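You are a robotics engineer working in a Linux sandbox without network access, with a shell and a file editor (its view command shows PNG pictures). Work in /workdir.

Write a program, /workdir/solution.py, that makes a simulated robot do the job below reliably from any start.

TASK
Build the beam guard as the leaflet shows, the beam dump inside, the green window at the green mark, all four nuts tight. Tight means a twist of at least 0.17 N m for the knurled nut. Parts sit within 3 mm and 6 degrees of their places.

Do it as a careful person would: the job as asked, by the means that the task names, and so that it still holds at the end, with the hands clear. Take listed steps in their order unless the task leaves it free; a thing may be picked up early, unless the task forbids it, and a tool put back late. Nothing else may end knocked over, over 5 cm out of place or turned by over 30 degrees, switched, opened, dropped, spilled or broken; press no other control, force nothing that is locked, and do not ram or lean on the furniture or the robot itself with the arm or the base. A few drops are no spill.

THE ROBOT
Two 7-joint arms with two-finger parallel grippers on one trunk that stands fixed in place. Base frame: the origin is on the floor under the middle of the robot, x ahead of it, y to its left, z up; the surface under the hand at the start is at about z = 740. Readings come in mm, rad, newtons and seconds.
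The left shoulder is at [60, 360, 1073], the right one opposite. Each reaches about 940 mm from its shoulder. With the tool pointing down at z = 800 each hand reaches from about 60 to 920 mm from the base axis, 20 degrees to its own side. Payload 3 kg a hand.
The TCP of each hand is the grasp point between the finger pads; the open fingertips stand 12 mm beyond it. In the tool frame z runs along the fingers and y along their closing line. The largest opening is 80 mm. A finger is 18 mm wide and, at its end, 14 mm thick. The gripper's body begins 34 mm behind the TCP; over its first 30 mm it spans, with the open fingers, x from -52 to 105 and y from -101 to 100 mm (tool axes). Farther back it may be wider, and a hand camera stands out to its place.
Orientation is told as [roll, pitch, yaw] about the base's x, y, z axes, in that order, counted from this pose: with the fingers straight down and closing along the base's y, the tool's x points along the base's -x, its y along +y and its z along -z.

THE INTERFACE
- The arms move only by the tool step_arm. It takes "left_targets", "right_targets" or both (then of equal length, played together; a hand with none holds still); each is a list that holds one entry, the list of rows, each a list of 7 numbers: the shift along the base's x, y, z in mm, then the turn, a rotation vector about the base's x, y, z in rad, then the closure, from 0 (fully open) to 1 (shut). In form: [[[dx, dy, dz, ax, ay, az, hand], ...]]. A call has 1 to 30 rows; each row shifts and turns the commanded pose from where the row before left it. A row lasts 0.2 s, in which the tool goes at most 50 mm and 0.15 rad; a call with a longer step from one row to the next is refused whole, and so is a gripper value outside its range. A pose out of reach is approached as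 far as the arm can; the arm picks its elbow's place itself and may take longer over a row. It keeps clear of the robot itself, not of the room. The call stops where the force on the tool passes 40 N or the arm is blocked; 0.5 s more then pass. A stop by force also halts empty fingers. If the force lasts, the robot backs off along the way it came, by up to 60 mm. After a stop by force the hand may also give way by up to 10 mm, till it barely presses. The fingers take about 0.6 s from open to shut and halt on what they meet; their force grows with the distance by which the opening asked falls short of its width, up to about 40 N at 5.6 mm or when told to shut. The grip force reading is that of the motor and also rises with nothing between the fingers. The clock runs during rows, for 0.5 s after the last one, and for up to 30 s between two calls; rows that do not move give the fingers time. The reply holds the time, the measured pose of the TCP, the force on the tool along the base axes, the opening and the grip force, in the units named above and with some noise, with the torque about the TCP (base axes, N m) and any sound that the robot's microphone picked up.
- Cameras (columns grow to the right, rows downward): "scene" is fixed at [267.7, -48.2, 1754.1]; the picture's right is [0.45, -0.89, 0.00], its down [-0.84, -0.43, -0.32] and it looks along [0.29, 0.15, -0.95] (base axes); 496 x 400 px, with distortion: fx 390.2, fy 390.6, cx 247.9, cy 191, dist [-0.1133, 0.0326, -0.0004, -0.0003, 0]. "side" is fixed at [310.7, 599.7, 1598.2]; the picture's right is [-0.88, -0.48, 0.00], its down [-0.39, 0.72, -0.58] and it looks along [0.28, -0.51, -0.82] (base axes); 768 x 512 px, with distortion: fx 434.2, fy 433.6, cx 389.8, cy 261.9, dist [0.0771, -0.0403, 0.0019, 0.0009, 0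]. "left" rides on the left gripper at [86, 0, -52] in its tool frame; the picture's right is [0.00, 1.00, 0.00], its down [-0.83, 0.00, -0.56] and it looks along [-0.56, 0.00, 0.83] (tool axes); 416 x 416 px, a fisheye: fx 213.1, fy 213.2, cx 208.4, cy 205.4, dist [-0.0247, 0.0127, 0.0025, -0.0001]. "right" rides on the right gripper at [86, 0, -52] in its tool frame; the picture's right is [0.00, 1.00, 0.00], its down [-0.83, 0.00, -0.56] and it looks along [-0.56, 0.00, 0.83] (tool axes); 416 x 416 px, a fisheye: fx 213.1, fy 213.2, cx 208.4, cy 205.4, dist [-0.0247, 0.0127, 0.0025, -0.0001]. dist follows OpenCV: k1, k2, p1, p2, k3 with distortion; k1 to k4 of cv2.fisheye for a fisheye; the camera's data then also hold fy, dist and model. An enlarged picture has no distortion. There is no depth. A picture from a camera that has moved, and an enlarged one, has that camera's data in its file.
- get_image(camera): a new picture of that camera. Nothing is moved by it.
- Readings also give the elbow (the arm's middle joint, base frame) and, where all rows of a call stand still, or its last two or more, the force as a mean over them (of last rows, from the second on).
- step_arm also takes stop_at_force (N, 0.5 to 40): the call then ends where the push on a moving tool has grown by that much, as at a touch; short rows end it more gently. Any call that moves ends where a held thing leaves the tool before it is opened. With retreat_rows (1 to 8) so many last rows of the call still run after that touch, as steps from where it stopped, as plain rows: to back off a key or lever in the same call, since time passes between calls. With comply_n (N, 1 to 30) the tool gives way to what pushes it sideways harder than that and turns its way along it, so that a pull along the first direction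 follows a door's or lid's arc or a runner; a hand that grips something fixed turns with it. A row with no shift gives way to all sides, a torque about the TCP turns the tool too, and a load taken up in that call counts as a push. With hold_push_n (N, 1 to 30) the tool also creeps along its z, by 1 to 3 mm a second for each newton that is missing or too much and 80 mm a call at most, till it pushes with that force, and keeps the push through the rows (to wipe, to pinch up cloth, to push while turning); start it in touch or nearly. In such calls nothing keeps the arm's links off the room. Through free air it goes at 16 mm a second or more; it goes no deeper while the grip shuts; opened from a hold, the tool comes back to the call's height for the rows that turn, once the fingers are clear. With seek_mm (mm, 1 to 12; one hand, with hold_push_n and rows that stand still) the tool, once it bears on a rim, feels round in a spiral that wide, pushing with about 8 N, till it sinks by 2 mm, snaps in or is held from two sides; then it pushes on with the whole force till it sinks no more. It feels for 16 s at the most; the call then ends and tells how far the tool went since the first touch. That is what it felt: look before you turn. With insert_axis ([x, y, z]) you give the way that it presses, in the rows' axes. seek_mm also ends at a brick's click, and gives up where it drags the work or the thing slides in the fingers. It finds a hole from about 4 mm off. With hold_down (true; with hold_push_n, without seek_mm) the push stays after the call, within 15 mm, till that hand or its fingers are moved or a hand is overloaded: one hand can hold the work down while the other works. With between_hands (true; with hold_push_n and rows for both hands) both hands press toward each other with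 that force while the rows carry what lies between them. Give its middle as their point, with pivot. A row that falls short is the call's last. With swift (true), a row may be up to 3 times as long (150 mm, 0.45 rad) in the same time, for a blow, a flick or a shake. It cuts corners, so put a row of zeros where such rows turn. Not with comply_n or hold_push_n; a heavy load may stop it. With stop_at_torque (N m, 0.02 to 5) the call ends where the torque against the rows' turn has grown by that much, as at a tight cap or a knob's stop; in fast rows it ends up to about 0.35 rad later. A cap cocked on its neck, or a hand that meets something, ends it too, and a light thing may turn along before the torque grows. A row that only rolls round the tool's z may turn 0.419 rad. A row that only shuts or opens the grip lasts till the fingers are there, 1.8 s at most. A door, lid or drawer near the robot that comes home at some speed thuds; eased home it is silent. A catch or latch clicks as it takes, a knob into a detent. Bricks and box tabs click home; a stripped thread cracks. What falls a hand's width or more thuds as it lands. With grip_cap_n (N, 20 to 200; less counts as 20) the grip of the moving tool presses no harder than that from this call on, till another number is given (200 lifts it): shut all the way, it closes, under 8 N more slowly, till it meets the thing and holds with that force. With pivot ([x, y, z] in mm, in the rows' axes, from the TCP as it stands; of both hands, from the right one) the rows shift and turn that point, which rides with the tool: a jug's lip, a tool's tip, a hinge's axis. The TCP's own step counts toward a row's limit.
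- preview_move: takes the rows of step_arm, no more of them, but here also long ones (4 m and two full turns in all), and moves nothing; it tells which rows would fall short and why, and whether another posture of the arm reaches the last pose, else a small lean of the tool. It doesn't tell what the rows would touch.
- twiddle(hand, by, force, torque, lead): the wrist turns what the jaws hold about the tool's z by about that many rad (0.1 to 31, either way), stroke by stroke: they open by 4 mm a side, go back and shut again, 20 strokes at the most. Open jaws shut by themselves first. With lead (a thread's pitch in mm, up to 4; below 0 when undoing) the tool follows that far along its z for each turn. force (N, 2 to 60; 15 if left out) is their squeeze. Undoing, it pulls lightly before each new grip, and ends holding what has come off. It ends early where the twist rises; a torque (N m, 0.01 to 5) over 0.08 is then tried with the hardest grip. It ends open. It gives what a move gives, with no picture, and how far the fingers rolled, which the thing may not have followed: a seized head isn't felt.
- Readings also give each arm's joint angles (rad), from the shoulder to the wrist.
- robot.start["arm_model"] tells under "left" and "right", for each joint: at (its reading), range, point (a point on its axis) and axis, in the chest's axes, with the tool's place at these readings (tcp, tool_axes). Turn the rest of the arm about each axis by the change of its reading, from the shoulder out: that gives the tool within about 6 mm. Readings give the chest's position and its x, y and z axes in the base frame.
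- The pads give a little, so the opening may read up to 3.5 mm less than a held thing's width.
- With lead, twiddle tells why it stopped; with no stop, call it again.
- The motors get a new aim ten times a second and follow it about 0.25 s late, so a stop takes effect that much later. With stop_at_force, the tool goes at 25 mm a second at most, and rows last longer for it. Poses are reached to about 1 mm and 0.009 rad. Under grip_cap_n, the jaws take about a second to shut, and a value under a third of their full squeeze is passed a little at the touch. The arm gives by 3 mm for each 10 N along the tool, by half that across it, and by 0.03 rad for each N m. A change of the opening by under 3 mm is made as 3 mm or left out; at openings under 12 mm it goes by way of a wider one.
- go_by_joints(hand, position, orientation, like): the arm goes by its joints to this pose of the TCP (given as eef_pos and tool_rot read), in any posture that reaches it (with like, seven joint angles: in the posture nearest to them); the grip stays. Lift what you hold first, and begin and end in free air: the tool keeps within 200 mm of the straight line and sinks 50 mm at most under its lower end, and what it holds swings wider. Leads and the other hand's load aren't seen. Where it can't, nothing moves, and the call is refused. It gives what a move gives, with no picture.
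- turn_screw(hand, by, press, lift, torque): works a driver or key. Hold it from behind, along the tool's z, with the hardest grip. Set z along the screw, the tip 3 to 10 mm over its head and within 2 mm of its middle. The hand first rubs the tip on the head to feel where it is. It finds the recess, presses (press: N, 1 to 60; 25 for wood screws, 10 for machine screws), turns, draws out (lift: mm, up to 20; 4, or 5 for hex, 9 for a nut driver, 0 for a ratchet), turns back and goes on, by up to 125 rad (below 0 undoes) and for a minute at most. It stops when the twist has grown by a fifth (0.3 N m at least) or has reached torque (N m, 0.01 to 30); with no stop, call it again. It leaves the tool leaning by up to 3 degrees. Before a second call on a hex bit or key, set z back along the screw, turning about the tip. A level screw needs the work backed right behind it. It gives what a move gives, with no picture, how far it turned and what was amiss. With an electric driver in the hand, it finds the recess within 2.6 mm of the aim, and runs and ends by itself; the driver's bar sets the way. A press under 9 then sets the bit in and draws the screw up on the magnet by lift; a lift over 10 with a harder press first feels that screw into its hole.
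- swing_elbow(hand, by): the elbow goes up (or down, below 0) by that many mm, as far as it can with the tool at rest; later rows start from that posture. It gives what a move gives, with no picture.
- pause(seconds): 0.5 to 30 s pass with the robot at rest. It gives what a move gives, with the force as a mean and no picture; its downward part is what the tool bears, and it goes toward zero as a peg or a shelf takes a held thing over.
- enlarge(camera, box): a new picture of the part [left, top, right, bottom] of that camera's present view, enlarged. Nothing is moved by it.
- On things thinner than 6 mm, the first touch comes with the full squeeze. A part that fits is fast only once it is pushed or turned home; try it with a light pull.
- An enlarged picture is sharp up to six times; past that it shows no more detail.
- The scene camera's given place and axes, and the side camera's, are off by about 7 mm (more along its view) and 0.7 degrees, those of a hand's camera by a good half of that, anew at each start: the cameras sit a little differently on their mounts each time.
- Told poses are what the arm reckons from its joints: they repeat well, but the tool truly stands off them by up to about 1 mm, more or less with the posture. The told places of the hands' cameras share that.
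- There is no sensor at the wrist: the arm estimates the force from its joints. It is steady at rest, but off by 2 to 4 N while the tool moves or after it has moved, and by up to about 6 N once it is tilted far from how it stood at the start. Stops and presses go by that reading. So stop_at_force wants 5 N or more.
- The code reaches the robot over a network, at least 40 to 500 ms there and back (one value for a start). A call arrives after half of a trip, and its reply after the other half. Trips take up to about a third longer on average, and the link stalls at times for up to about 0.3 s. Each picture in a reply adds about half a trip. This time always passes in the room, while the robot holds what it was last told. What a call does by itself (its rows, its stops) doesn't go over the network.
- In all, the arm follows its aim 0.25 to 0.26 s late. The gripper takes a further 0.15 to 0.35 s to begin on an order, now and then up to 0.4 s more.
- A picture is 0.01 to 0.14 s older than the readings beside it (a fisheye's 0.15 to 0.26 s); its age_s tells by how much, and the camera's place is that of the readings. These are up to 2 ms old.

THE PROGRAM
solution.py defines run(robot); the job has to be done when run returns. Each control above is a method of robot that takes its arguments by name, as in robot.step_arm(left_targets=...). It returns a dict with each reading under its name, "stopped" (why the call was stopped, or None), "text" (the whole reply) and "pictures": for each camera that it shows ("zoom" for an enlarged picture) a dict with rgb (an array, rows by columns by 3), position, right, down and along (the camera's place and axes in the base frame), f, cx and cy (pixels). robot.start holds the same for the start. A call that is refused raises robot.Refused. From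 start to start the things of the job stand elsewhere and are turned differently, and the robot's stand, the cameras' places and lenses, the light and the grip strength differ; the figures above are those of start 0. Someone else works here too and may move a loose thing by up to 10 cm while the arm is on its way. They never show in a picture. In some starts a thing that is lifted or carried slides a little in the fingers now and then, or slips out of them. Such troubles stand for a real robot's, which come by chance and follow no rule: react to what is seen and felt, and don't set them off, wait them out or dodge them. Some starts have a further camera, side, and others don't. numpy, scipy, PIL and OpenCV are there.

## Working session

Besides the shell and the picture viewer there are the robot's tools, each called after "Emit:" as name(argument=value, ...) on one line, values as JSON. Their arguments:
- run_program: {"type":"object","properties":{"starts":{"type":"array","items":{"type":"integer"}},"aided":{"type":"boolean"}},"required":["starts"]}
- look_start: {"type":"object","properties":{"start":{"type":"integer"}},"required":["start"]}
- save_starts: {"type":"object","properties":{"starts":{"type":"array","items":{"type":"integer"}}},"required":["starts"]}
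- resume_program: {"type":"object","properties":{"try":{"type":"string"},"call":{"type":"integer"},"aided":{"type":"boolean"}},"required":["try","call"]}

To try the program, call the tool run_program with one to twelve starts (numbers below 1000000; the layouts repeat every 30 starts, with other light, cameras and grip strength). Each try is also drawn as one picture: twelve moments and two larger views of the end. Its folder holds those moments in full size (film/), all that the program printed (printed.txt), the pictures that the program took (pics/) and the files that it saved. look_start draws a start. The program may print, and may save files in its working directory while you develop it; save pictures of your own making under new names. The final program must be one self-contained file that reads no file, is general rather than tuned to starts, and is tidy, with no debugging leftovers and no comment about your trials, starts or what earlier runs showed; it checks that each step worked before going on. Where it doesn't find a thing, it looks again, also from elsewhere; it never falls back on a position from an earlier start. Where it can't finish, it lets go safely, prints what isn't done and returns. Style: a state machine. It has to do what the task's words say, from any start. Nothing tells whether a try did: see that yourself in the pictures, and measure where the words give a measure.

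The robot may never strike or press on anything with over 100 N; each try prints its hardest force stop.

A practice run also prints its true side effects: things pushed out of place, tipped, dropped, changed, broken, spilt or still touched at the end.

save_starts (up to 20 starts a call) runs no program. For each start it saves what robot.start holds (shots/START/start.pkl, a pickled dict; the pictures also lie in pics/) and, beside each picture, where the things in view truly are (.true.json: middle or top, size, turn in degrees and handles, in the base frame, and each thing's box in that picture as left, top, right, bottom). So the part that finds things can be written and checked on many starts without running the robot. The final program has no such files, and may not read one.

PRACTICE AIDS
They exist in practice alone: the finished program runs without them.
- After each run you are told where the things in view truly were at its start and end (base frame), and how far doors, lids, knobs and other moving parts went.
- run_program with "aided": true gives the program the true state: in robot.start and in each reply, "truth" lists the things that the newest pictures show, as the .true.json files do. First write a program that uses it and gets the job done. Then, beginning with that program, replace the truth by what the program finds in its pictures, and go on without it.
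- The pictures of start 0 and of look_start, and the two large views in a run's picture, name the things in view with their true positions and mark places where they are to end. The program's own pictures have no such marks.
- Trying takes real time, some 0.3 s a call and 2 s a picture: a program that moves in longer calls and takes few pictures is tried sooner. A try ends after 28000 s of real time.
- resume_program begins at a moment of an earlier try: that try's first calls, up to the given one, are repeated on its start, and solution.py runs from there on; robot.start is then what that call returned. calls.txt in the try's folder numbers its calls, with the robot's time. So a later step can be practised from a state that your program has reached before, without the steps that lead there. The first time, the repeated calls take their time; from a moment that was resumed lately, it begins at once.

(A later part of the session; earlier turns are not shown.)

```bash
cd /workdir; cp -r src src_029; cat src/g_job.py
```

```text
# ---------------------------------------------------------------- the job

OVERHEAD = TABLE + 157      # above this, only the leaflets and the wall are in the way
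LOOKOUT = TABLE + 240
NUDGES = [(0, 0), (0, 0), (0, 0.9), (0, -0.9), (1.3, 0), (-1.3, 0), (2.5, 0), (-2.5, 0), *product((1.3, -1.3), (1.7, -1.7))]
SEATED = 3.5                # a part that is seen higher than this over its place is not home
PATIENCE = 60               # the effort that may be spent without progress: 1 for a plan, 5 for a survey


class State(Enum):
    SURVEY = auto()
    SEARCH = auto()
    PLAN = auto()
    PULL = auto()
    DRAG = auto()
    PICK = auto()
    SET_DOWN = auto()
    INSERT = auto()
    CHECK = auto()
    TIGHTEN = auto()
    RECOVER = auto()
    DONE = auto()


class Job:
    def __init__(self, robot):
        self.robot = robot
        self.arms = [Arm(robot, "left"), Arm(robot, "right")]
        self.bench = Bench()
        self.planner = Planner(self.bench, self.arms)
        self.errand = None
        self.unchecked = None       # the errand whose part may be in its seat now
        self.leads = []             # missing parts, each at a place where it may be
        self.sighted_by = None      # the arm that measured the base last
        self.tightened = dict.fromkeys(STEPS[-1], 0)
        self.surveys = 0
        self.pulls = []             # where the base stood before each pull

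    def run(self):
        state, record, stalled = State.SURVEY, 0, 0
        while state is not State.DONE and stalled < PATIENCE:
            try:
                state = getattr(self, state.name.lower())()
            except (Setback, self.robot.Refused) as trouble:
                print(f"{state.name}: {trouble}")
                state = State.RECOVER
            progress = len(self.bench.fitted) + sum(self.tightened.values())
            stalled = 0 if progress > record else stalled + {State.PLAN: 1, State.RECOVER: 1, State.SURVEY: 5}.get(state, 0)
            record = max(record, progress)
        self.finish()

    # ------------------------------------------------ getting about

    def travel(self, arm, goal, leeway=0.0):
        """Goes up and across, as low as is clear, and ends over the goal."""
        def room_along(route):
            poses = [pose for a, b in zip(route[1:], route[2:]) for pose in arm.path(a, b, 20, 0.2)]
            return min(12, *(clearance(apply(pose, skin), solids) for pose in poses))

        skin, solids = arm.skin(), self.bench.solids()
        floor = OVERHEAD - min((skin @ pose[2, :3]).min() for pose in (arm.aim, goal))
        end = at_height(goal, max(floor, goal[2, 3]))
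        routes = [[arm.aim, *(arm.within_reach(at_height(pose, max(z, pose[2, 3]))) for pose in (arm.aim, end)), end]
                  for z in (floor, max(floor, TABLE + 290), TABLE + 390)]
        route = max(routes, key=room_along)
        for pose in route[1:-1]:
            if norm(pose - arm.aim) > 1 and norm(pose - end) > 0.01:
                arm.move(pose, leeway=30)
        arm.move(end, rest=2, leeway=leeway)

    def park(self, arm):
        place = frame(400, 590 * arm.outward, TABLE + 360)
        if apart(arm.pose, place) > 60:
            self.travel(arm, place, 50)
            arm.unwind()

    def clear_way(self, arm):
        for other in self.arms:
            if other is not arm or other.wound:
                self.park(other)

    def look_out(self, arm, hand, height=LOOKOUT):
        """Takes the hand, upright, to a height over a pose, or as near as it reaches."""
        self.travel(arm, arm.within_reach(frame(*hand[:2, 3], height, yaw_of(hand))), 40)

    # ------------------------------------------------ measuring

    def calibrate(self, arm):
        base, views = at_height(self.bench.base, PLATE_TOP), []
        self.clear_way(arm)
        for roll, aside in ((2.0, 0), (0.7, 60), (0.7, -60), (-0.7, 0), (-2.0, 0)):
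            yaw = arm.middle_yaw(base) + roll * arm.outward
            self.look_out(arm, frame(*base[:3, 3], yaw) @ frame(30, aside), TABLE + 280)
            views.append(arm.look(apply(base, corners((88, 88, 0))), 20))
        mount, base, support = fit_mount(views, base_shape, base)
        if support < 0.4:
            raise Setback("the base is not where it was seen")
        arm.mount, arm.calibrated, self.bench.base, self.sighted_by = mount, True, base, arm

    def sight_base(self, arm, detail=None, fitted=None):
        """Measures the base anew from where the hand is, with a close view of the given point."""
        bench = self.bench
        views = [arm.look(Thing(BASE, bench.base).corners(), 10)]
        if detail is not None:
            views.append(arm.look(detail[None], 22))
        pose, support = best(bench.fit_base(views, bench.base, (*wide, 6, 4, *FINE), fitted) for wide in ((), (20, 10)))
        if support < 0.35:
            raise Setback("the base is not where it was seen")
        bench.base, self.sighted_by = pose, arm

    def sight_rod(self, arm, place):
        """Measures the tip of the rod at a place from two sides, and corrects the base by it."""
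        bench = self.bench
        rod = bench.base @ frame(*place[:2, 3])
        tip = apply(rod, [[0, 0, ROD_TOP - 6]])
        views = [arm.look(tip, 16)]
        self.step_aside(arm, 45)
        views.append(arm.look(tip, 16))
        solids = solids_of(bench.guard()[1:])
        pose, support = best(fit(views, rod_shape, rod @ frame(*shift), (3, 3, 1.5, 0, 0, 0), FINE, solids)
                             for shift in ((0, 0), *product((2, -2), repeat=2)))
        if support < 0.4:
            raise Setback("a rod is not where it was seen")
        bench.base = frame(*(pose - rod)[:3, 3]) @ bench.base

    def sight_load(self, arm, bumped):
        """Measures how far the held part has slid in the fingers and, if it hangs askew or was bumped, how it has swung.
        A pane is seen edge on, which does not show a swing."""
        kind, hold = arm.load.kind, inv(self.errand.grip)
        view = arm.look(Thing(kind, arm.pose @ arm.load.pose).corners(), 15)
        view.screen = arm.solids(load=False)
        found, turn = [], 0.01 if kind.period else 0
        for slid in (0, 4, 8, 12, 16):
            pose, support = fit([view], kind.shape, raised(view.hand @ hold, -slid), (0.02, 0.5, 6, 0.004, 0.001, turn), FINE)
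            found.append((pose, support - 0.003 * slid))
        swung = (bumped or tilt_of(hold) > 0.3) and not kind.rack
        for slid, swing in product((0, 8), (-0.3, -0.12, 0, 0.12, 0.3) if swung else ()):
            start = raised(view.hand @ frame(pitch=swing) @ hold, -slid)
            pose, support = fit([view], kind.shape, start, (4, 0.5, 6, 0.005, 0.1, turn), (5, *FINE))
            found.append((pose, 0.72 * support))
        pose, support = best(found)
        if support < 0.6 * kind.sure:
            raise Setback(f"the {kind.name} does not sit in the fingers as it should")
        arm.load.pose = inv(view.hand) @ pose

    def view_loose(self, errand, gap):
        """Looks at the errand's part from two places over it, with the fingers opened for it."""
        arm, points = errand.arm, errand.thing.corners()
        self.look_out(arm, errand.origin @ errand.grip)
        arm.open_to(gap)
        first = arm.look(points, 20)
        self.step_aside(arm, 70)
        return [first, arm.look(points, 20)]

    def sight_loose(self, errand, views, reaches):
        """Measures the errand's part. Tells whether it lies as planned; if it is gone, it is to be searched for."""
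        bench, thing, kind = self.bench, errand.thing, errand.thing.kind
        solids = bench.solids([thing])
        pose, support = measure(views, kind, thing.pose, reaches, solids)
        _, latest = fit(views[-1:], kind.shape, pose, spread_of(kind, 0.5, 0.5, 0, 0), reaches[-1:], solids)
        if support < kind.sure + 0.14 or latest < kind.sure or not plausible(views, Thing(kind, pose), solids):
            print(f"The {kind.name} is not where it was seen.")
            bench.loose.remove(thing)
            bench.vain.append(thing)
            self.leads.append(thing)
            return False
        thing.pose, planned = pose, errand.origin
        errand.origin = kind.like(pose, planned)
        return norm((errand.origin - planned)[:3, 3]) < 5 and angle_between(errand.origin, planned) < 0.15

    def step_aside(self, arm, distance):
        """Moves the hand sideways for a second angle of view, to the side with more reach."""
        sides = [arm.aim @ frame(0, side * distance) for side in (1, -1)]
        self.travel(arm, max(sides, key=lambda pose: min(arm.slack(pose), 50) - abs(pose[0, 3] - 500) / 99), distance / 2)

    def sight_seat(self, arm, seat, guess):
        """Measures a part on the base from two places over it. Gives its pose on the base, or None if it is not there."""
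        bench = self.bench
        if seat.kind is not ROOF:
            self.sight_base(arm, fitted={**bench.fitted, seat: guess})
        part = Thing(seat.kind, bench.base @ guess)
        top = part.corners()[part.corners()[:, 2] > part.pose[2, 3] - 40]
        views = [arm.look(top, 15)]
        self.step_aside(arm, 80)
        views.append(arm.look(top, 15))
        solids, spread = solids_of(bench.guard_without(seat)), spread_of(seat.kind, 2, 6, 0, 0.04)
        pose, support = best(fit(views, seat.kind.shape, raised(part.pose, up), spread, FINE, solids) for up in (0, -3, 5))
        return inv(bench.base) @ pose if support > seat.kind.sure else None

    # ------------------------------------------------ states

    def survey(self):
        """Looks over the bench from four places, which differ each time."""
        bench, shots, known = self.bench, [], self.bench.loose
        dx, dy = 50 * np.sin(2.0 * self.surveys), 60 * np.sin(1.3 * self.surveys)
        self.surveys += 1
        for x, arm in product((436, 680), self.arms):
            self.look_out(arm, frame(x + dx, 215 * arm.outward + dy), TABLE + 390)
            shots.append((arm, arm.overview()))
        views = [view for _, view in shots]
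        if not bench.leaflets:
            bench.find_leaflets(views)
        bench.find_base(views)
        self.sighted_by = None
        for arm in self.arms:
            if not arm.calibrated:
                self.calibrate(arm)
        for arm, view in shots:
            view.pose = view.hand @ arm.mount
        if not bench.fitted:
            bench.find_leaflets(views)
        bench.map_room(views)
        bench.find_parts(views)
        self.leads = [thing for thing in known if all(apart(thing.pose, other.pose) > 20 for other in bench.loose)]
        for kind in filter(bench.lacking, PARTS):
            self.leads += bench.strays(views, kind, AREA, 0.15)[:bench.lacking(kind) + 1]
        return State.PLAN

    def search(self):
        """Looks from four sides round a place where a missing part may be."""
        bench, lead, views = self.bench, self.leads.pop(0), []
        x, y, _ = lead.middle
        place = frame(x, y, TABLE + 300)
        arm = min(self.arms, key=lambda arm: abs(norm(place[:2, 3] - arm.shoulder[:2]) - 480))
        self.clear_way(arm)
        arm.open_to(80)
        for roll in (2.2, 0.75, -0.75, -2.2):
            self.look_out(arm, place @ frame(yaw=arm.middle_yaw(place) + roll * arm.outward) @ frame(-90), place[2, 3])
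            views.append(arm.overview())
        found = bench.strays(views, lead.kind, (x - 220, y - 220, x + 220, y + 220), lead.kind.sure)
        bench.loose += found[:1]
        if not found:
            bench.vain.append(lead)
            self.leads = [other for other in self.leads if other.kind is not lead.kind or apart(other.pose, lead.pose) > 60]
        return State.PLAN

    def plan(self):
        bench, self.errand = self.bench, None
        self.leads = [lead for lead in self.leads if bench.lacking(lead.kind)]
        if self.unchecked:
            return State.CHECK
        if self.leads:
            return State.SEARCH
        if len(self.pulls) < 4 and not bench.fitted and (distance := self.planner.pull_needed(self.pulls)):
            self.errand = self.planner.shifting(self.planner.in_front_of_base(distance))
            return State.PICK if self.errand else State.PULL
        if any(seat in bench.fitted and not rounds for seat, rounds in self.tightened.items()):
            return State.TIGHTEN
        for step in STEPS:
            if seats := [seat for seat in step if seat not in bench.fitted]:
                self.errand = self.planner.next_errand(seats)
                if self.errand is None:
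                    return self.reconsider(seats[0].kind)
                return State.DRAG if self.errand.dragged else State.PICK
        return State.TIGHTEN if min(self.tightened.values()) < 2 else State.DONE

    def reconsider(self, kind):
        """When no part of this kind can be taken, has those searched for that were only seen from afar."""
        self.leads = [thing for thing in self.bench.loose if thing.kind is kind and not thing.examined]
        if not self.leads:
            raise Setback(f"no {kind.name} is to be had")
        self.bench.loose = [thing for thing in self.bench.loose if thing not in self.leads]
        return State.SEARCH

    def pull(self):
        """Draws the bare base into reach with the shut fingers in its round pocket."""
        bench = self.bench
        start, distance = bench.base, self.planner.pull_needed(self.pulls)
        hands = [at_height(start, PLATE_TOP + 3.5) @ turn for turn in QUARTERS]
        _, *rods = Thing(BASE, start).solids()
        solids = bench.solids(guard=[]) + rods
        arm, hand = min(product(self.arms, hands), key=lambda pair: self.planner.strain(*pair, 0, 40, solids))
        self.clear_way(arm)
        self.look_out(arm, hand)
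        self.sight_base(arm)
        hand = bench.base @ inv(start) @ hand
        arm.open_to(0)
        arm.move(raised(hand, 20), step=12)
        self.pulls.append(bench.base)
        if arm.feel(hand, 7) > 6:
            raise Setback("the fingers missed the pocket")
        arm.move(frame(-distance - 10) @ hand, step=3, stop_at_force=30)
        arm.move(frame(9, 0, 6) @ arm.aim)
        bench.base = frame(*(arm.pose - hand)[:2, 3]) @ bench.base
        self.look_out(arm, arm.aim)
        arm.open_to(80)
        self.sight_base(arm)
        return State.PLAN

    def drag(self):
        """Slides a lying post along the bench under the fingertips."""
        errand, arm, post = self.errand, self.errand.arm, self.errand.thing
        self.clear_way(arm)
        if not self.sight_loose(errand, self.view_loose(errand, SPAN), COARSE):
            return State.PLAN
        hand = errand.origin @ errand.grip
        self.travel(arm, hand)
        if arm.feel(raised(hand, 15), 14, step=12) > 3 or not 1 < arm.feel(raised(hand, -8), 6) < 16:
            raise Setback("the fingertips did not come down on the post")
        hand = arm.pose
        arm.move(raised(hand, -4))
        arm.move(errand.target @ inv(errand.origin) @ arm.aim, step=5, turn=0.05, stop_at_force=20)
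        post.pose, post.shifted = at_height(arm.pose, hand[2, 3]) @ inv(hand) @ post.pose, False
        self.planner.failed.append(errand.target @ errand.grip)
        arm.move(raised(arm.aim, 30), step=10)
        return State.PLAN

    def pick(self):
        errand, bench = self.errand, self.bench
        arm, thing, kind = errand.arm, errand.thing, errand.thing.kind
        self.clear_way(arm)
        if errand.seat and (self.sighted_by is not arm or kind is ROOF):
            self.look_out(arm, frame(*bench.base[:3, 3], yaw_of(errand.target @ errand.grip)))
            self.sight_base(arm)
        views = self.view_loose(errand, kind.opening)
        if not self.sight_loose(errand, views, COARSE):
            return State.PLAN
        near = backed(errand.origin @ errand.grip, 45)
        self.travel(arm, near)
        if arm.feel(near, 14, step=12) > 3:
            raise Setback("the hand met something on its way down")
        arm.settle(near)
        if not self.sight_loose(errand, [views[1], arm.look(thing.corners(), 10)], FINE):
            return State.PLAN
        hand = errand.origin @ errand.grip
        arm.settle(backed(hand, min(kind.depth + 20 + 15 * thing.tipped, 45)))
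        if arm.feel(hand, 7) > 3:
            raise Setback(f"the fingers met something beside the {kind.name}")
        errand.grip = inv(errand.origin) @ arm.pose
        arm.open_to(0)
        if not arm.holds(kind):
            raise Setback(f"the fingers did not close on the {kind.name}")
        bench.loose.remove(thing)
        arm.load = Thing(kind, inv(errand.grip))
        arm.move(raised(arm.aim, 30), step=8)
        return State.INSERT if errand.seat else State.SET_DOWN

    def put(self, arm, aim, entry, nudges, bumped=False):
        """Lowers the held part to the pose that aim gives, feeling round for the way in. Tells whether it got there, or for
        a pane, far enough into its slots to slide home."""
        for missed, offset in enumerate(nudges):
            target = aim(missed)
            self.sight_load(arm, bumped or missed > 0)
            hand = target @ frame(*offset) @ inv(arm.load.pose)
            arm.move(raised(hand, entry + 10), step=12)
            arm.settle(raised(hand, entry + 5))
            above = arm.feel(raised(hand, -3), 7) - 3
            if above < (0.65 * entry if arm.load.kind.rack else min(entry / 2, 9)):
                return True
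            print(f"The {arm.load.kind.name} stops {above:.0f} mm over its place.")
            if offset is not nudges[-1]:
                arm.move(raised(arm.aim, max(entry + 10 - above, 10)), step=10)
        return False

    def let_go(self, arm):
        arm.open_to(arm.load.kind.opening)
        arm.move(backed(arm.aim, 30), step=10)

    def put_loose(self, arm, target, bumped=False):
        def aim(_):
            self.travel(arm, target @ inv(arm.load.pose))
            return target

        thing = Thing(arm.load.kind, target, shifted=True)
        self.put(arm, aim, 25, NUDGES[1:4], bumped)
        self.let_go(arm)
        if tilt_of(target) < thing.kind.rights + 0.1:
            thing.pose = frame(*thing.middle[:2], thing.kind.top, yaw_of(target))
        self.bench.loose.append(thing)

    def set_down(self):
        self.put_loose(self.errand.arm, raised(self.errand.target, -3))
        return State.PLAN

    def insert(self):
        def aim(missed):
            by_rod = seat.kind is NUT or (seat.kind is POST and missed)
            self.travel(arm, raised(bench.base @ place, 170 if by_rod and seat.kind is POST else 0) @ inv(arm.load.pose))
            if seat.kind is not ROOF:
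                self.sight_base(arm, apply(bench.base, [*place[:2, 3], ROD_TOP - 5]) if seat.kind is POST else None)
            if by_rod:
                self.sight_rod(arm, place)
            return bench.base @ place

        bench, arm, seat, place = self.bench, self.errand.arm, self.errand.seat, self.errand.place
        if not self.put(arm, aim, seat.entry, NUDGES[:1] if seat.kind.rack else NUDGES):
            raise Setback(f"the {seat.kind.name} does not go in")
        self.unchecked = self.errand
        self.let_go(arm)
        return State.CHECK

    def check(self):
        """Looks whether the part is in its seat. If it sits badly it counts as loose, to be taken again."""
        errand, bench = self.unchecked, self.bench
        arm, seat = errand.arm, errand.seat
        guess = seat.kind.like(raised(seat.pose, seat.thread), errand.place)
        self.clear_way(arm)
        self.look_out(arm, bench.base @ guess @ errand.grip)
        pose = self.sight_seat(arm, seat, guess)
        self.unchecked = None
        if pose is None:
            self.leads.insert(0, Thing(seat.kind, bench.base @ guess))
            return State.PLAN
        error = untwist(inv(guess) @ pose)
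        if norm(error[:2]) < 4 and error[2] < SEATED and abs(error[5]) < 0.09:
            bench.fitted[seat] = pose
        else:
            bench.loose.append(Thing(seat.kind, bench.base @ pose))
        return State.PLAN

    def tighten(self):
        """Turns a nut down stroke by stroke, until it has withstood the twist twice and is seen to sit on the roof."""
        bench = self.bench
        seat = min((seat for seat in self.tightened if seat in bench.fitted), key=self.tightened.get)
        solids = bench.solids(guard=bench.guard_without(seat))
        nut = bench.base @ bench.fitted[seat]
        arm, sweep = max(((arm, self.planner.sweep(arm, nut, solids)) for arm in self.arms),
                         key=lambda pair: len(pair[1]) + 6 * (pair[0] is self.sighted_by))
        if len(sweep) < 3:
            raise Setback("there is no room to turn a nut")
        self.clear_way(arm)
        self.look_out(arm, sweep[0], OVERHEAD + 30)
        arm.open_to(NUT.opening)
        self.sight_nut(arm, seat, 0)
        nut = bench.base @ bench.fitted[seat]
        first = raised(frame(*nut[:3, 3], yaw_of(sweep[0])), 2)
        stroke = arm.roll(sweep[0]) - arm.roll(sweep[-1])
        self.travel(arm, first)
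        arm.settle(raised(first, 20))
        if arm.feel(first, 7) > 3:
            raise Setback("the fingers met something beside the nut")
        left, gently = max(nut[2, 3] - (bench.base @ seat.pose)[2, 3], 0), self.tightened[seat] > 0
        held, turned = 0, 0.0
        while held < 2 and turned < 2 * np.pi * (left + 2.5):
            arm.move(raised(first, -min(turned / (2 * np.pi), left)))
            arm.open_to(0)
            if not arm.holds(NUT):
                raise Setback("the fingers did not close on the nut")
            start, limit = arm.roll(arm.pose), float(np.clip(0.01 * arm.squeeze, 0.2, 0.25))
            angle, pace = (min(stroke, 1.2), 0.06) if gently else (stroke, 0.41)
            gently = arm.move(arm.aim @ frame(yaw=-angle), turn=pace, stop_at_torque=limit)
            given = start - arm.roll(arm.pose)
            turned, held = turned + given, held + 1 if gently and given < 0.5 else 0
            arm.open_to(NUT.opening)
            arm.move(arm.aim @ frame(yaw=start - arm.roll(arm.aim)), turn=0.41)
        self.look_out(arm, arm.aim, OVERHEAD + 30)
        self.sight_nut(arm, seat, left)
        tight = held == 2 and bench.fitted[seat][2, 3] < seat.pose[2, 3] + SEATED
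        self.tightened[seat] = self.tightened[seat] + 1 if tight else 0
        return State.PLAN

    def sight_nut(self, arm, seat, sunk):
        pose = self.sight_seat(arm, seat, raised(self.bench.fitted[seat], -sunk))
        if pose is None:
            raise Setback("a nut is not to be seen on its rod")
        self.bench.fitted[seat] = pose

    def recover(self):
        """Puts back what is still held, notes where a part fell, and takes the hands up."""
        errand, fallen = self.errand, None
        for arm in self.arms:
            if arm.load and arm.holds(arm.load.kind):
                self.put_loose(arm, errand.origin, bumped=True)
            if arm.load:
                fallen = Thing(arm.load.kind, arm.pose @ arm.load.pose)
                self.leads += [fallen, errand.thing]
            if arm.closure == 1:
                arm.open_to(max(arm.gap + 14, 18))
            self.park(arm)
            arm.open_to(80)
        if fallen:
            self.unchecked = errand if errand.seat and apart(fallen.pose, errand.target) < 25 else None
            return State.PLAN
        if errand:
            self.planner.failed += [errand.origin @ errand.grip, errand.target @ errand.grip]
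        self.errand = None
        return State.SURVEY

    def finish(self):
        try:
            self.recover()
        except (Setback, self.robot.Refused) as trouble:
            print(f"The hands could not be cleared: {trouble}")
        undone = [f"{seat.kind.name} not fitted" for seat in SEATS if seat not in self.bench.fitted]
        undone += ["nut not tight" for seat, rounds in self.tightened.items() if seat in self.bench.fitted and not rounds]
        print("Not done: " + ", ".join(undone) if undone else "The beam guard is built and its nuts are tight.")


def run(robot):
    Job(robot).run()
```

```bash
cd /workdir; cat src/a_geometry.py src/c_kit.py src/d_arm.py
```

```text
"""Builds the beam guard: dump, posts, panels, window, roof, nuts.

Lengths are in mm, angles in rad. Poses are 4 x 4 matrices with z up: a part's origin is the middle of its top, a hand's
is its TCP, with the fingers closing along y and the camera on the -x side.
"""
from dataclasses import dataclass
from enum import Enum, auto
from functools import cache
from itertools import groupby, product
from typing import Callable

import cv2
import numpy as np
from numpy.linalg import inv, norm
from scipy import fft, ndimage
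from scipy.spatial.transform import Rotation

TABLE = 740.0
QUARTER = np.pi / 2


# ---------------------------------------------------------------- geometry

def frame(x=0.0, y=0.0, z=0.0, yaw=0.0, pitch=0.0, roll=0.0):
    pose = np.eye(4)
    pose[:3, :3] = Rotation.from_euler("xyz", [roll, pitch, yaw]).as_matrix()
    pose[:3, 3] = x, y, z
    return pose


def twist(step):
    pose = frame(*step[:3])
    pose[:3, :3] = Rotation.from_rotvec(step[3:]).as_matrix()
    return pose


def untwist(pose):
    return np.r_[pose[:3, 3], Rotation.from_matrix(pose[:3, :3]).as_rotvec()]


def apply(pose, points):
    return np.asarray(points, float) @ pose[:3, :3].T + pose[:3, 3]


def raised(pose, dz):
    return frame(z=dz) @ pose


def at_height(pose, z):
    return raised(pose, z - pose[2, 3])


def backed(hand, distance):
    """The hand drawn back as steeply as is possible with a part between its fingers."""
    return frame(*distance * unit((0, 0, 1) - hand[2, 1] * hand[:3, 1])) @ hand


def yaw_of(pose):
    return np.arctan2(pose[1, 0] - pose[0, 1], pose[0, 0] + pose[1, 1])


def tilt_of(pose):
    return np.arccos(np.clip(pose[2, 2], -1, 1))


def angle_between(a, b):
    return np.arccos(np.clip(((a[..., :3, :3] * b[..., :3, :3]).sum((-1, -2)) - 1) / 2, -1, 1))


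def apart(a, b):
    return norm(a[:2, 3] - b[:2, 3])


def wrap(angle, period=2 * np.pi):
    return (angle + period / 2) % period - period / 2


def unit(v):
    return v / np.maximum(norm(v, axis=-1, keepdims=True), 1e-9)


def corners(half):
    return np.array(list(product((-1, 1), repeat=3))) * np.asarray(half, float)


@dataclass
class Solid:
    """A box whose edges along z are rounded."""
    pose: np.ndarray
    half: tuple
    radius: float = 0.0

    def moved(self, pose):
        return Solid(pose @ self.pose, self.half, self.radius)

    def distance(self, points):
        out = np.abs((points - self.pose[:3, 3]) @ self.pose[:3, :3]) - self.half
        aside = norm(np.maximum(out[..., :2] + self.radius, 0), axis=-1) - self.radius
        return np.where(out[..., 2] > 0, np.hypot(np.maximum(aside, 0), out[..., 2]), aside)

    def hides(self, points, eye):
        origin = (eye - self.pose[:3, 3]) @ self.pose[:3, :3]
        ray = (points - eye) @ self.pose[:3, :3]
        ray[np.abs(ray) < 1e-9] = 1e-9
        half = np.array(self.half) - 0.15 * self.radius * np.array([1, 1, 0])
        a, b = (-half - origin) / ray, (half - origin) / ray
        enter, leave = np.minimum(a, b).max(1), np.maximum(a, b).min(1)
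        return (enter < leave) & (leave > 0) & (enter < 1 - 4 / norm(ray, axis=1))

    def skin(self, pitch=8.0):
        axes = [np.linspace(-h, h, int(2 * h / pitch) + 2) for h in self.half]
        points = np.stack(np.meshgrid(*axes), -1).reshape(-1, 3)
        points = points[(np.abs(points) >= np.array(self.half) - 1e-6).any(1)]
        core = np.clip(points[:, :2], self.radius - np.array(self.half[:2]), np.array(self.half[:2]) - self.radius)
        out = points[:, :2] - core
        points[:, :2] = core + unit(out) * np.minimum(norm(out, axis=1, keepdims=True), self.radius)
        return apply(self.pose, points)


def upright(x, y, low, high, hx, hy, radius=0.0):
    return Solid(frame(x, y, (low + high) / 2), (hx, hy, (high - low) / 2), radius)


# ---------------------------------------------------------------- the kit

PLATE_TOP = TABLE + 14
RODS = [(62, 62), (-62, 62), (-62, -62), (62, -62)]
ROD_TOP, ROOF_TOP = 125.0, 136.0
SLOT = [(3.1, 15), (3.1, 11.8), (7.05, 11.8), (7.05, 9.95), (3.4, 5.9), (-3.4, 5.9), (-7.05, 9.95), (-7.05, 11.8),
        (-3.1, 11.8), (-3.1, 15), (-12, 15), (-14.1, 14.1), (-15, 12)]
QUARTERS = [frame(yaw=k * QUARTER) for k in range(4)]
PROFILE = np.vstack([polygon([apply(turn, [x, y, 0])[:2] for turn in QUARTERS for x, y in SLOT], 0, ANY, 2),
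                     circle(0, 0, 0, 3.4, DARK, 12)])
MARK = polygon(rectangle(0, -76, 40, 6), 0, GREEN)


def rod_shape(eye):
    rim, face = circle(0, 0, ROD_TOP - 0.5, 2.6, ANY, 16), circle(0, 0, ROD_TOP, 2.1, ANY, 12)
    return np.vstack([flanks(0, 0, 30, ROD_TOP - 18, 3, eye, ANY, 8),
                      flanks(0, 0, ROD_TOP - 14, ROD_TOP - 1.5, 3, eye, ANY, 1.5),
                      rim[rim[:, :2] @ eye[:2] < 0], face[face[:, :2] @ eye[:2] > 0]])


def base_shape(eye):
    return np.vstack([block((88, 88, 7), 0, eye, DARK, 6), MARK,
                      *(moved(frame(x, y), rod_shape(eye - (x, y, 0))) for x, y in RODS)])


def dump_shape(eye):
    edges = [drum(20, -36, 0, eye, RED)]
    if eye[2] > 0:
        edges.append(circle(0, 0, 0, 13, DARK, 24))
    return np.vstack(edges)


def post_shape(eye):
    end_shows = abs(eye[2] + 55) > 55 + 0.2 * norm(eye[:2])
    edges = [moved(frame(z=0 if eye[2] > 0 else -110), PROFILE) if end_shows else np.empty((0, 9))]
    for turn in QUARTERS:
        ahead, aside, _ = eye @ turn[:3, :3]
        if ahead > 15 + 0.2 * abs(eye[2]):
            face = [line([15, y, -108], [15, y, -2], ANY, 8) for y in (-3.1, 3.1)]
            face += [line([15, 4 * s, z], [15, 12 * s, z], ANY, 1.5) for s in (-1, 1) for z in (0, -110)
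                     if (eye[2] - z) * (z + 55) < 11 * norm(eye[:2])]
            edges.append(moved(turn, np.vstack(face)))
        if (ahead > 15) != (aside > 15):
            rounding = flanks(12, 12, -108, -2, 3, np.array([ahead, aside]), ANY, 6)
            edges.append(moved(turn, rounding[rounding[:, :2].sum(1) > 24]))
    return np.vstack(edges)


def roof_shape(eye):
    return np.vstack([block((79, 79, 2.5), -26, eye, YELLOW, 6), drum(25, -26, 0, eye, BLUE),
                      *(circle(x, y, -26, 4, ANY, 8) for x, y in RODS)])


def roofed_shape(eye):
    return np.vstack([base_shape(eye), moved(frame(z=ROOF_TOP), roof_shape(eye - (0, 0, ROOF_TOP)))])


def nut_shape(eye):
    knurl, collar = drum(12.1, -10, 0, eye, DARK, 60), drum(7, -14, -10, eye, ANY, 30)
    if eye[2] < -14:
        rim = circle(0, 0, -14, 7, ANY, 30)
        collar = np.vstack([collar, rim[rim[:, :2] @ eye[:2] > 49]])
    hidden = upright(0, 0, -10, 0, 12, 12, 12).hides(collar[:, :3], eye)
    edges = [knurl, collar[~hidden & ((collar[:, 2] < -11) | (eye[2] < -14))]]
    if abs(eye[2] + 7) > 7:
        edges.append(circle(0, 0, 0 if eye[2] > 0 else -14, 3.25, ANY, 12))
    return np.vstack(edges)


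def leaflet_shape(eye):
    face = [(-96.5, -210, 0), (0, -210, 265), (0, 210, 265), (-96.5, 210, 0)]
    return np.vstack([line(face[i - 1], face[i], ANY, 10) for i in range(4)])


@dataclass(eq=False)
class Kind:
    name: str
    shape: Callable          # its edge model, given the eye's place
    outline: np.ndarray      # a flat edge model to scan for
    cell: float              # the grid of that scan
    solids: list
    top: float               # the height of its origin while it waits to be used
    period: float            # the turn after which it is the same again; 0 if it is round
    width: float = 0.0       # between the fingers
    play: float = 0.0        # left between it and each open finger
    depth: float = 0.0       # of the TCP under its top
    sure: float = 0.4        # the support from which it counts as seen from afar
    paint: np.ndarray = None  # a tone that it must show
    patch: np.ndarray = None  # points that have its colour
    two_ended: bool = False  # is the same upside down
    corner: float = 0.0      # how far from its middle the fingers may hold it
    rights: float = 0.0      # the tilt from which it falls back on its foot
    rack: tuple = ()         # what hides its foot while it waits

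    @property
    def opening(self):
        return self.width + 2 * self.play

    @property
    def middle(self):
        return self.solids[0].pose[:3, 3]

    def overturned(self):
        return frame(*2 * self.middle, pitch=np.pi)

    def turns(self):
        """The ways in which the part is the same again."""
        turns = [frame(yaw=yaw) for yaw in np.arange(0, 6.28, self.period or np.pi / 12)]
        return np.array(turns + [self.overturned() @ turn for turn in turns if self.two_ended])

    def grips(self, leans, tipped):
        """Poses of the hand on the part. A leaning hand holds it toward its corner, and a lying post anywhere along it."""
        lying = tipped and self is POST
        return [frame(0 if lying else self.corner * np.sin(lean), 0, -self.depth - deeper - 6, pitch=lean) @ frame(z=6)
                for lean in leans for deeper in ((0, 20, 41, 62) if lying and 0.8 < abs(lean) < 2.3 else (0,))]

    def like(self, pose, other):
        """The same part, with its pose told so that it is turned about as the other pose is."""
        poses = pose @ self.turns()
        pose = poses[np.argmin(angle_between(poses, other))]
        return pose if self.period else pose @ frame(yaw=yaw_of(inv(pose) @ other))

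    def uprightest(self, pose):
        """The part told as upright as its looks allow. A pane is too nearly square to tell its sides apart."""
        turns = [frame(*self.middle, pitch=pitch) @ frame(*-self.middle) for pitch in ((0, QUARTER) if self.rack else (0,))]
        return min((self.like(pose @ turn, np.eye(4)) for turn in turns), key=tilt_of)


def pane_kind(name, tone):
    outline = np.vstack([line([-53, y, 0], [53, y, 0], ANY) for y in (-2.5, 2.5)])
    return Kind(name, lambda eye: block((53, 2.3, 52), 0, eye, tone, 4, creases=True), outline, 1.5,
                [upright(0, 0, -104, 0, 53, 2.5)], TABLE + 110, np.pi, width=5, play=6.5, depth=6, sure=0.28, paint=tone,
                patch=line([-50, 0, -1], [50, 0, -1], ANY)[:, :3], two_ended=True, corner=41,
                rack=(upright(0, 0, -110, -84, 70, 30),))


BASE = Kind("base", base_shape, np.vstack([polygon(rectangle(0, 0, 88, 88), 0, DARK, 6), MARK]), 3.5,
            [upright(0, 0, -14, 0, 88, 88), *(upright(x, y, 0, ROD_TOP, 3, 3, 3) for x, y in RODS)], PLATE_TOP, 2 * np.pi)
DUMP = Kind("beam dump", dump_shape, np.vstack([circle(0, 0, 0, 20, RED), circle(0, 0, 0, 13, DARK, 18)]), 2,
            [upright(0, 0, -36, 0, 20, 20, 20)], TABLE + 36, 0,
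            width=40, play=9, depth=12, paint=RED, patch=circle(0, 0, 0, 16, ANY)[:, :3], rights=0.5)
POST = Kind("post", post_shape, PROFILE, 1.25, [upright(0, 0, -110, 0, 15, 15, 3)], TABLE + 110, QUARTER,
            width=30, play=10, depth=8, two_ended=True, corner=8)
PANEL, WINDOW = pane_kind("blue panel", BLUE), pane_kind("green window", GREEN)
ROOF = Kind("roof", roof_shape, polygon(rectangle(0, 0, 79, 79), -26, YELLOW, 6), 3,
            [upright(0, 0, -31, -26, 79, 79), upright(0, 0, -26, 0, 25, 25, 25)], TABLE + 31, QUARTER,
            width=50, play=10, depth=10, sure=0.36, paint=YELLOW)
NUT = Kind("nut", nut_shape, circle(0, 0, -3, 12.5, DARK), 2,
           [upright(0, 0, -10, 0, 12.5, 12.5, 12.5), upright(0, 0, -14, -10, 7, 7, 7)], TABLE + 14, 0,
           width=24, play=7.5, depth=-0.5, sure=0.34, patch=circle(0, 0, -5, 7, ANY)[:, :3], rights=0.8)
LEAFLET = Kind("leaflet", leaflet_shape,
               np.vstack([line([-96.5, 210, 0], [-96.5, -210, 0], BLUE, 8),
                          *(line([-96.5, y - 25, 0], [-96.5, y + 25, 0], BLUE, 4) for y in (-240, 240))]), 5,
               [Solid(frame(-48.2, 0, 132.5, pitch=0.349) @ frame(75), (75, 210, 141))], TABLE, 2 * np.pi)
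PARTS = (POST, PANEL, WINDOW, ROOF, DUMP, NUT)


@dataclass(eq=False)
class Seat:
    """A part's place on the base."""
    kind: Kind
    pose: np.ndarray
    entry: float             # how far the part slides down from where it begins to engage
    thread: float = 0.0      # how far it is then screwed on


STEPS = [[Seat(DUMP, frame(z=30), 6)],
         [Seat(POST, frame(x, y, 105), 130) for x, y in RODS],
         [Seat(PANEL, turn @ frame(0, -62, 104), 105) for turn in QUARTERS[1:]],
         [Seat(WINDOW, frame(0, -62, 104), 105)],
         [Seat(ROOF, frame(z=ROOF_TOP), 20)],
         [Seat(NUT, frame(x, y, 124), 9, 6) for x, y in RODS]]
SEATS = [seat for step in STEPS for seat in step]


@dataclass(eq=False)
class Thing:
    kind: Kind
    pose: np.ndarray
    shifted: bool = False    # has been stood on a free spot
    examined: bool = False   # has been looked at from all sides

    @property
    def middle(self):
        return apply(self.pose, self.kind.middle)

    @property
    def tipped(self):
        return tilt_of(self.pose) > 0.3

    def solids(self):
        return [solid.moved(self.pose) for solid in self.kind.solids]

    def skin(self):
        return np.vstack([solid.skin() for solid in self.solids()])

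    def corners(self):
        return np.vstack([apply(solid.pose, corners(solid.half)) for solid in self.solids()])


# ---------------------------------------------------------------- the arms

class Setback(Exception):
    """A step did not work out."""


HAND = [upright(0, 0, 34, 100, 31, 101, 10), upright(41, 0, 34, 85, 11, 22), upright(-70, 0, 34, 80, 35, 18),
        upright(0, 0, 100, 135, 45, 90, 45), upright(0, 0, 135, 260, 52, 52, 52)]
HAND_SKIN = np.vstack([solid.skin() for solid in HAND])


def fingers(gap):
    return [finger for s in (-1, 1) for finger in (upright(0, s * (gap / 2 + 7), -12, 8, 9, 7),
                                                   upright(0, s * (gap / 2 + 15), 8, 34, 10, 11))]


@cache
def hand_skin(gap):
    return np.vstack([HAND_SKIN, *(finger.skin(5) for finger in fingers(gap))])


class Arm:
    def __init__(self, robot, side):
        model = robot.start["arm_model"][side]
        self.robot, self.side, self.lens = robot, side, robot.start["pictures"][side]
        self.shoulder = np.add(robot.start["chest position"], model["point"][0])
        self.roll_middle = np.mean(model["range"][6]) * np.sign(model["axis"][6][2])
        self.roll_limit = np.ptp(model["range"][6]) / 2 - 0.3
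        self.outward, self.home = np.sign(self.shoulder[1]), list(robot.start[side + "_joint angles"])
        self.mount, self.calibrated, self.closure = MOUNT, False, 0.0
        self.load = None     # the held thing, with its pose in the hand
        self.read(robot.start)
        self.aim = self.pose

    def read(self, reply):
        self.pose = frame(*reply[self.side + "_eef_pos"], *reply[self.side + "_tool_rot"][::-1])
        self.gap, self.squeeze = reply[self.side + "_finger_gap"], reply[self.side + "_grasp_force"]
        self.wound = abs(reply[self.side + "_joint angles"][0]) > 1.6

    def middle_yaw(self, pose):
        """The yaw of the hand at this place with the last joint in the middle of its range."""
        x, y, _ = apply(pose, [0, 0, 207]) - self.shoulder
        return np.arctan2(y, x) + self.roll_middle

    def roll(self, pose):
        return wrap(yaw_of(pose) - self.middle_yaw(pose))

    def span_slack(self, pose):
        """By how much the wrist lies within the arm's reach, as far as the elbow and the wrist's bend allow."""
        wrist = (apply(pose, [0, 0, 207]) - self.shoulder) @ pose[:3, :3]
        span = np.hypot(norm(wrist[:2]) - 88, wrist[2])
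        forearm = np.arccos(np.clip((span ** 2 + 393 ** 2 - 327 ** 2) / (2 * 393 * span), -1, 1)) + 0.21
        bend = np.arctan2(norm(wrist[:2]) - 88, -wrist[2]) - forearm
        return min(706 - span, span - 235, 400 * (bend + 0.3))

    def wrist_joint(self, pose):
        wrist = apply(pose, [0, 0, 207])
        return wrist + 88 * unit(pose[:3, :2] @ ((self.shoulder - wrist) @ pose[:3, :2]))

    def slack(self, pose):
        return min(self.span_slack(pose), 200 * (self.roll_limit - abs(self.roll(pose))))

    def within_reach(self, pose):
        for _ in range(40):
            if self.span_slack(pose) < 0:
                out = pose[:2, 3] - self.shoulder[:2]
                pose = frame(*unit(out) * 5 * np.sign(550 - norm(out))) @ pose
        return pose

    def path(self, start, goal, step, turn):
        """Poses along the straight way, which turns the way round that the last joint allows."""
        yaws = [self.middle_yaw(pose) + self.roll(pose) for pose in (start, goal)]
        leans = [untwist(frame(yaw=-yaw) @ pose)[3:] for yaw, pose in zip(yaws, (start, goal))]
        shift, angle = goal[:3, 3] - start[:3, 3], np.hypot(yaws[1] - yaws[0], norm(leans[1] - leans[0]))
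        n = int(max(1, np.ceil(norm(shift) / step), np.ceil(angle / turn)))
        return [frame(*(start[:3, 3] + t * shift), (1 - t) * yaws[0] + t * yaws[1])
                @ twist(np.r_[0, 0, 0, (1 - t) * leans[0] + t * leans[1]]) for t in np.linspace(0, 1, n + 1)]

    def move(self, goal, step=40.0, turn=0.14, rest=0, leeway=0.0, **stops):
        """Goes straight to the goal, or as near as the leeway asks. Tells whether one of the given stops ended the move."""
        poses = self.path(self.aim, goal, step, turn)
        rows = [[*(b - a)[:3, 3].tolist(), *untwist(b @ inv(a))[3:].tolist(), self.closure] for a, b in zip(poses, poses[1:])]
        rows += [[0] * 6 + [self.closure]] * rest
        for first in range(0, len(rows), 30):
            reply = self.robot.step_arm(**{self.side + "_targets": [rows[first:first + 30]]}, **stops)
            self.read(reply)
            short = any("out of reach" in key for key in reply)
            if self.load and not self.holds(self.load.kind):
                self.aim = self.pose
                raise Setback(f"the {self.load.kind.name} has slipped out")
            if reply["stopped"] or short:
                break
        else:
            error = untwist(inv(goal) @ self.pose)
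            self.aim = goal @ twist(0.2 * error) if norm(error[:3]) < 3 else self.pose
            return False
        self.aim = self.pose
        if not reply["stopped"] and norm((goal - self.pose)[:3, 3]) < leeway:
            return False
        if short or "asked" not in reply["stopped"]:
            raise Setback(f"the {self.side} arm was held up ({reply['stopped'] or 'out of reach'})")
        if "stop_at_force" in stops:
            way = unit((goal - poses[0])[:3, 3])
            self.aim = frame(*way * (way @ (self.pose - goal)[:3, 3])) @ goal
        return True

    def feel(self, goal, force, step=3.0):
        """Goes gently to the goal, and tells how far short of it it met something. A touch counts when it repeats."""
        back, touch = unit((self.aim - goal)[:3, 3]), np.inf
        while self.move(goal, step, stop_at_force=force):
            short = back @ (self.pose - goal)[:3, 3]
            if short > touch - 1.5 or short < 1.5:
                return short
            touch = short
            self.move(frame(*back * (short + 3)) @ goal)
        return 0.0

    def settle(self, goal):
        for _ in range(3):
            self.move(goal, step=12, rest=2)
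            if apart(self.pose, goal) < 0.4:
                break
            self.aim = self.aim @ twist(0.6 * untwist(inv(self.aim) @ self.pose))

    def unwind(self):
        """Takes up the posture of the start again, with the elbow up, and leaves the hand where it is."""
        self.read(self.robot.go_by_joints(hand=self.side, position=self.pose[:3, 3].tolist(),
                                          orientation=[0, 0, float(yaw_of(self.pose))], like=self.home))
        self.aim = self.pose

    def open_to(self, gap):
        self.closure, self.load = float(np.clip(1 - gap / 80, 0, 1)), None
        self.move(self.aim, rest=1)

    def holds(self, kind):
        return -3.5 < self.gap - kind.width < 2

    def solids(self, load=True):
        """What hides things from the hand's camera."""
        own = [HAND[0], *fingers(self.gap), *(self.load.solids() if load and self.load else [])]
        return [solid.moved(self.pose) for solid in own]

    def skin(self):
        return np.vstack([hand_skin(round(self.gap)), *([self.load.skin()] if self.load else [])])

    def window(self, low, high):
        """An enlarged picture between two directions of view, given as tangents."""
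        rays = np.stack(np.meshgrid(*np.linspace(low, high, 5).T), -1)
        radius = np.maximum(norm(rays, axis=-1, keepdims=True), 1e-9)
        angle = np.arctan(radius)
        at = rays / radius * angle * np.polyval([*self.lens["dist"][::-1], 1], angle ** 2) * self.lens["f"]
        at += (self.lens["cx"], self.lens["cy"])
        box = np.clip([at[:, 0, 0].max(), at[0, :, 1].max(), at[:, -1, 0].min(), at[-1, :, 1].min()], 0, len(self.lens["rgb"]))
        picture = self.robot.enlarge(camera=self.side, box=[round(edge) for edge in box])["pictures"]["zoom"]
        hand = self.pose.copy()
        axes = np.column_stack([picture[name] for name in ("right", "down", "along")])
        hand[:3, :3] = Rotation.from_matrix(axes @ MOUNT[:3, :3].T).as_matrix()
        log = np.log(picture["rgb"].astype(np.float32) + 12)
        view = View(log, picture["f"], (picture["cx"], picture["cy"]), hand, self.mount)
        view.screen = self.solids()
        return view

    def look(self, points, margin):
        """An enlarged picture that shows the points and so many mm round them."""
        seen = apply(inv(self.pose @ self.mount), points)
        depth = np.maximum(seen[:, 2:], 20)
        low, high = ((seen[:, :2] - margin) / depth).min(0), ((seen[:, :2] + margin) / depth).max(0)
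        return self.window(np.clip(low, -1.3, 0.7), np.clip(high, -0.9, (1.3, 0.95)))

    def overview(self):
        return stitch([self.window((x, y), (x + 1, y + 1)) for x in (-0.95, -0.05) for y in (-1.2, -0.6)], self.mount)
```

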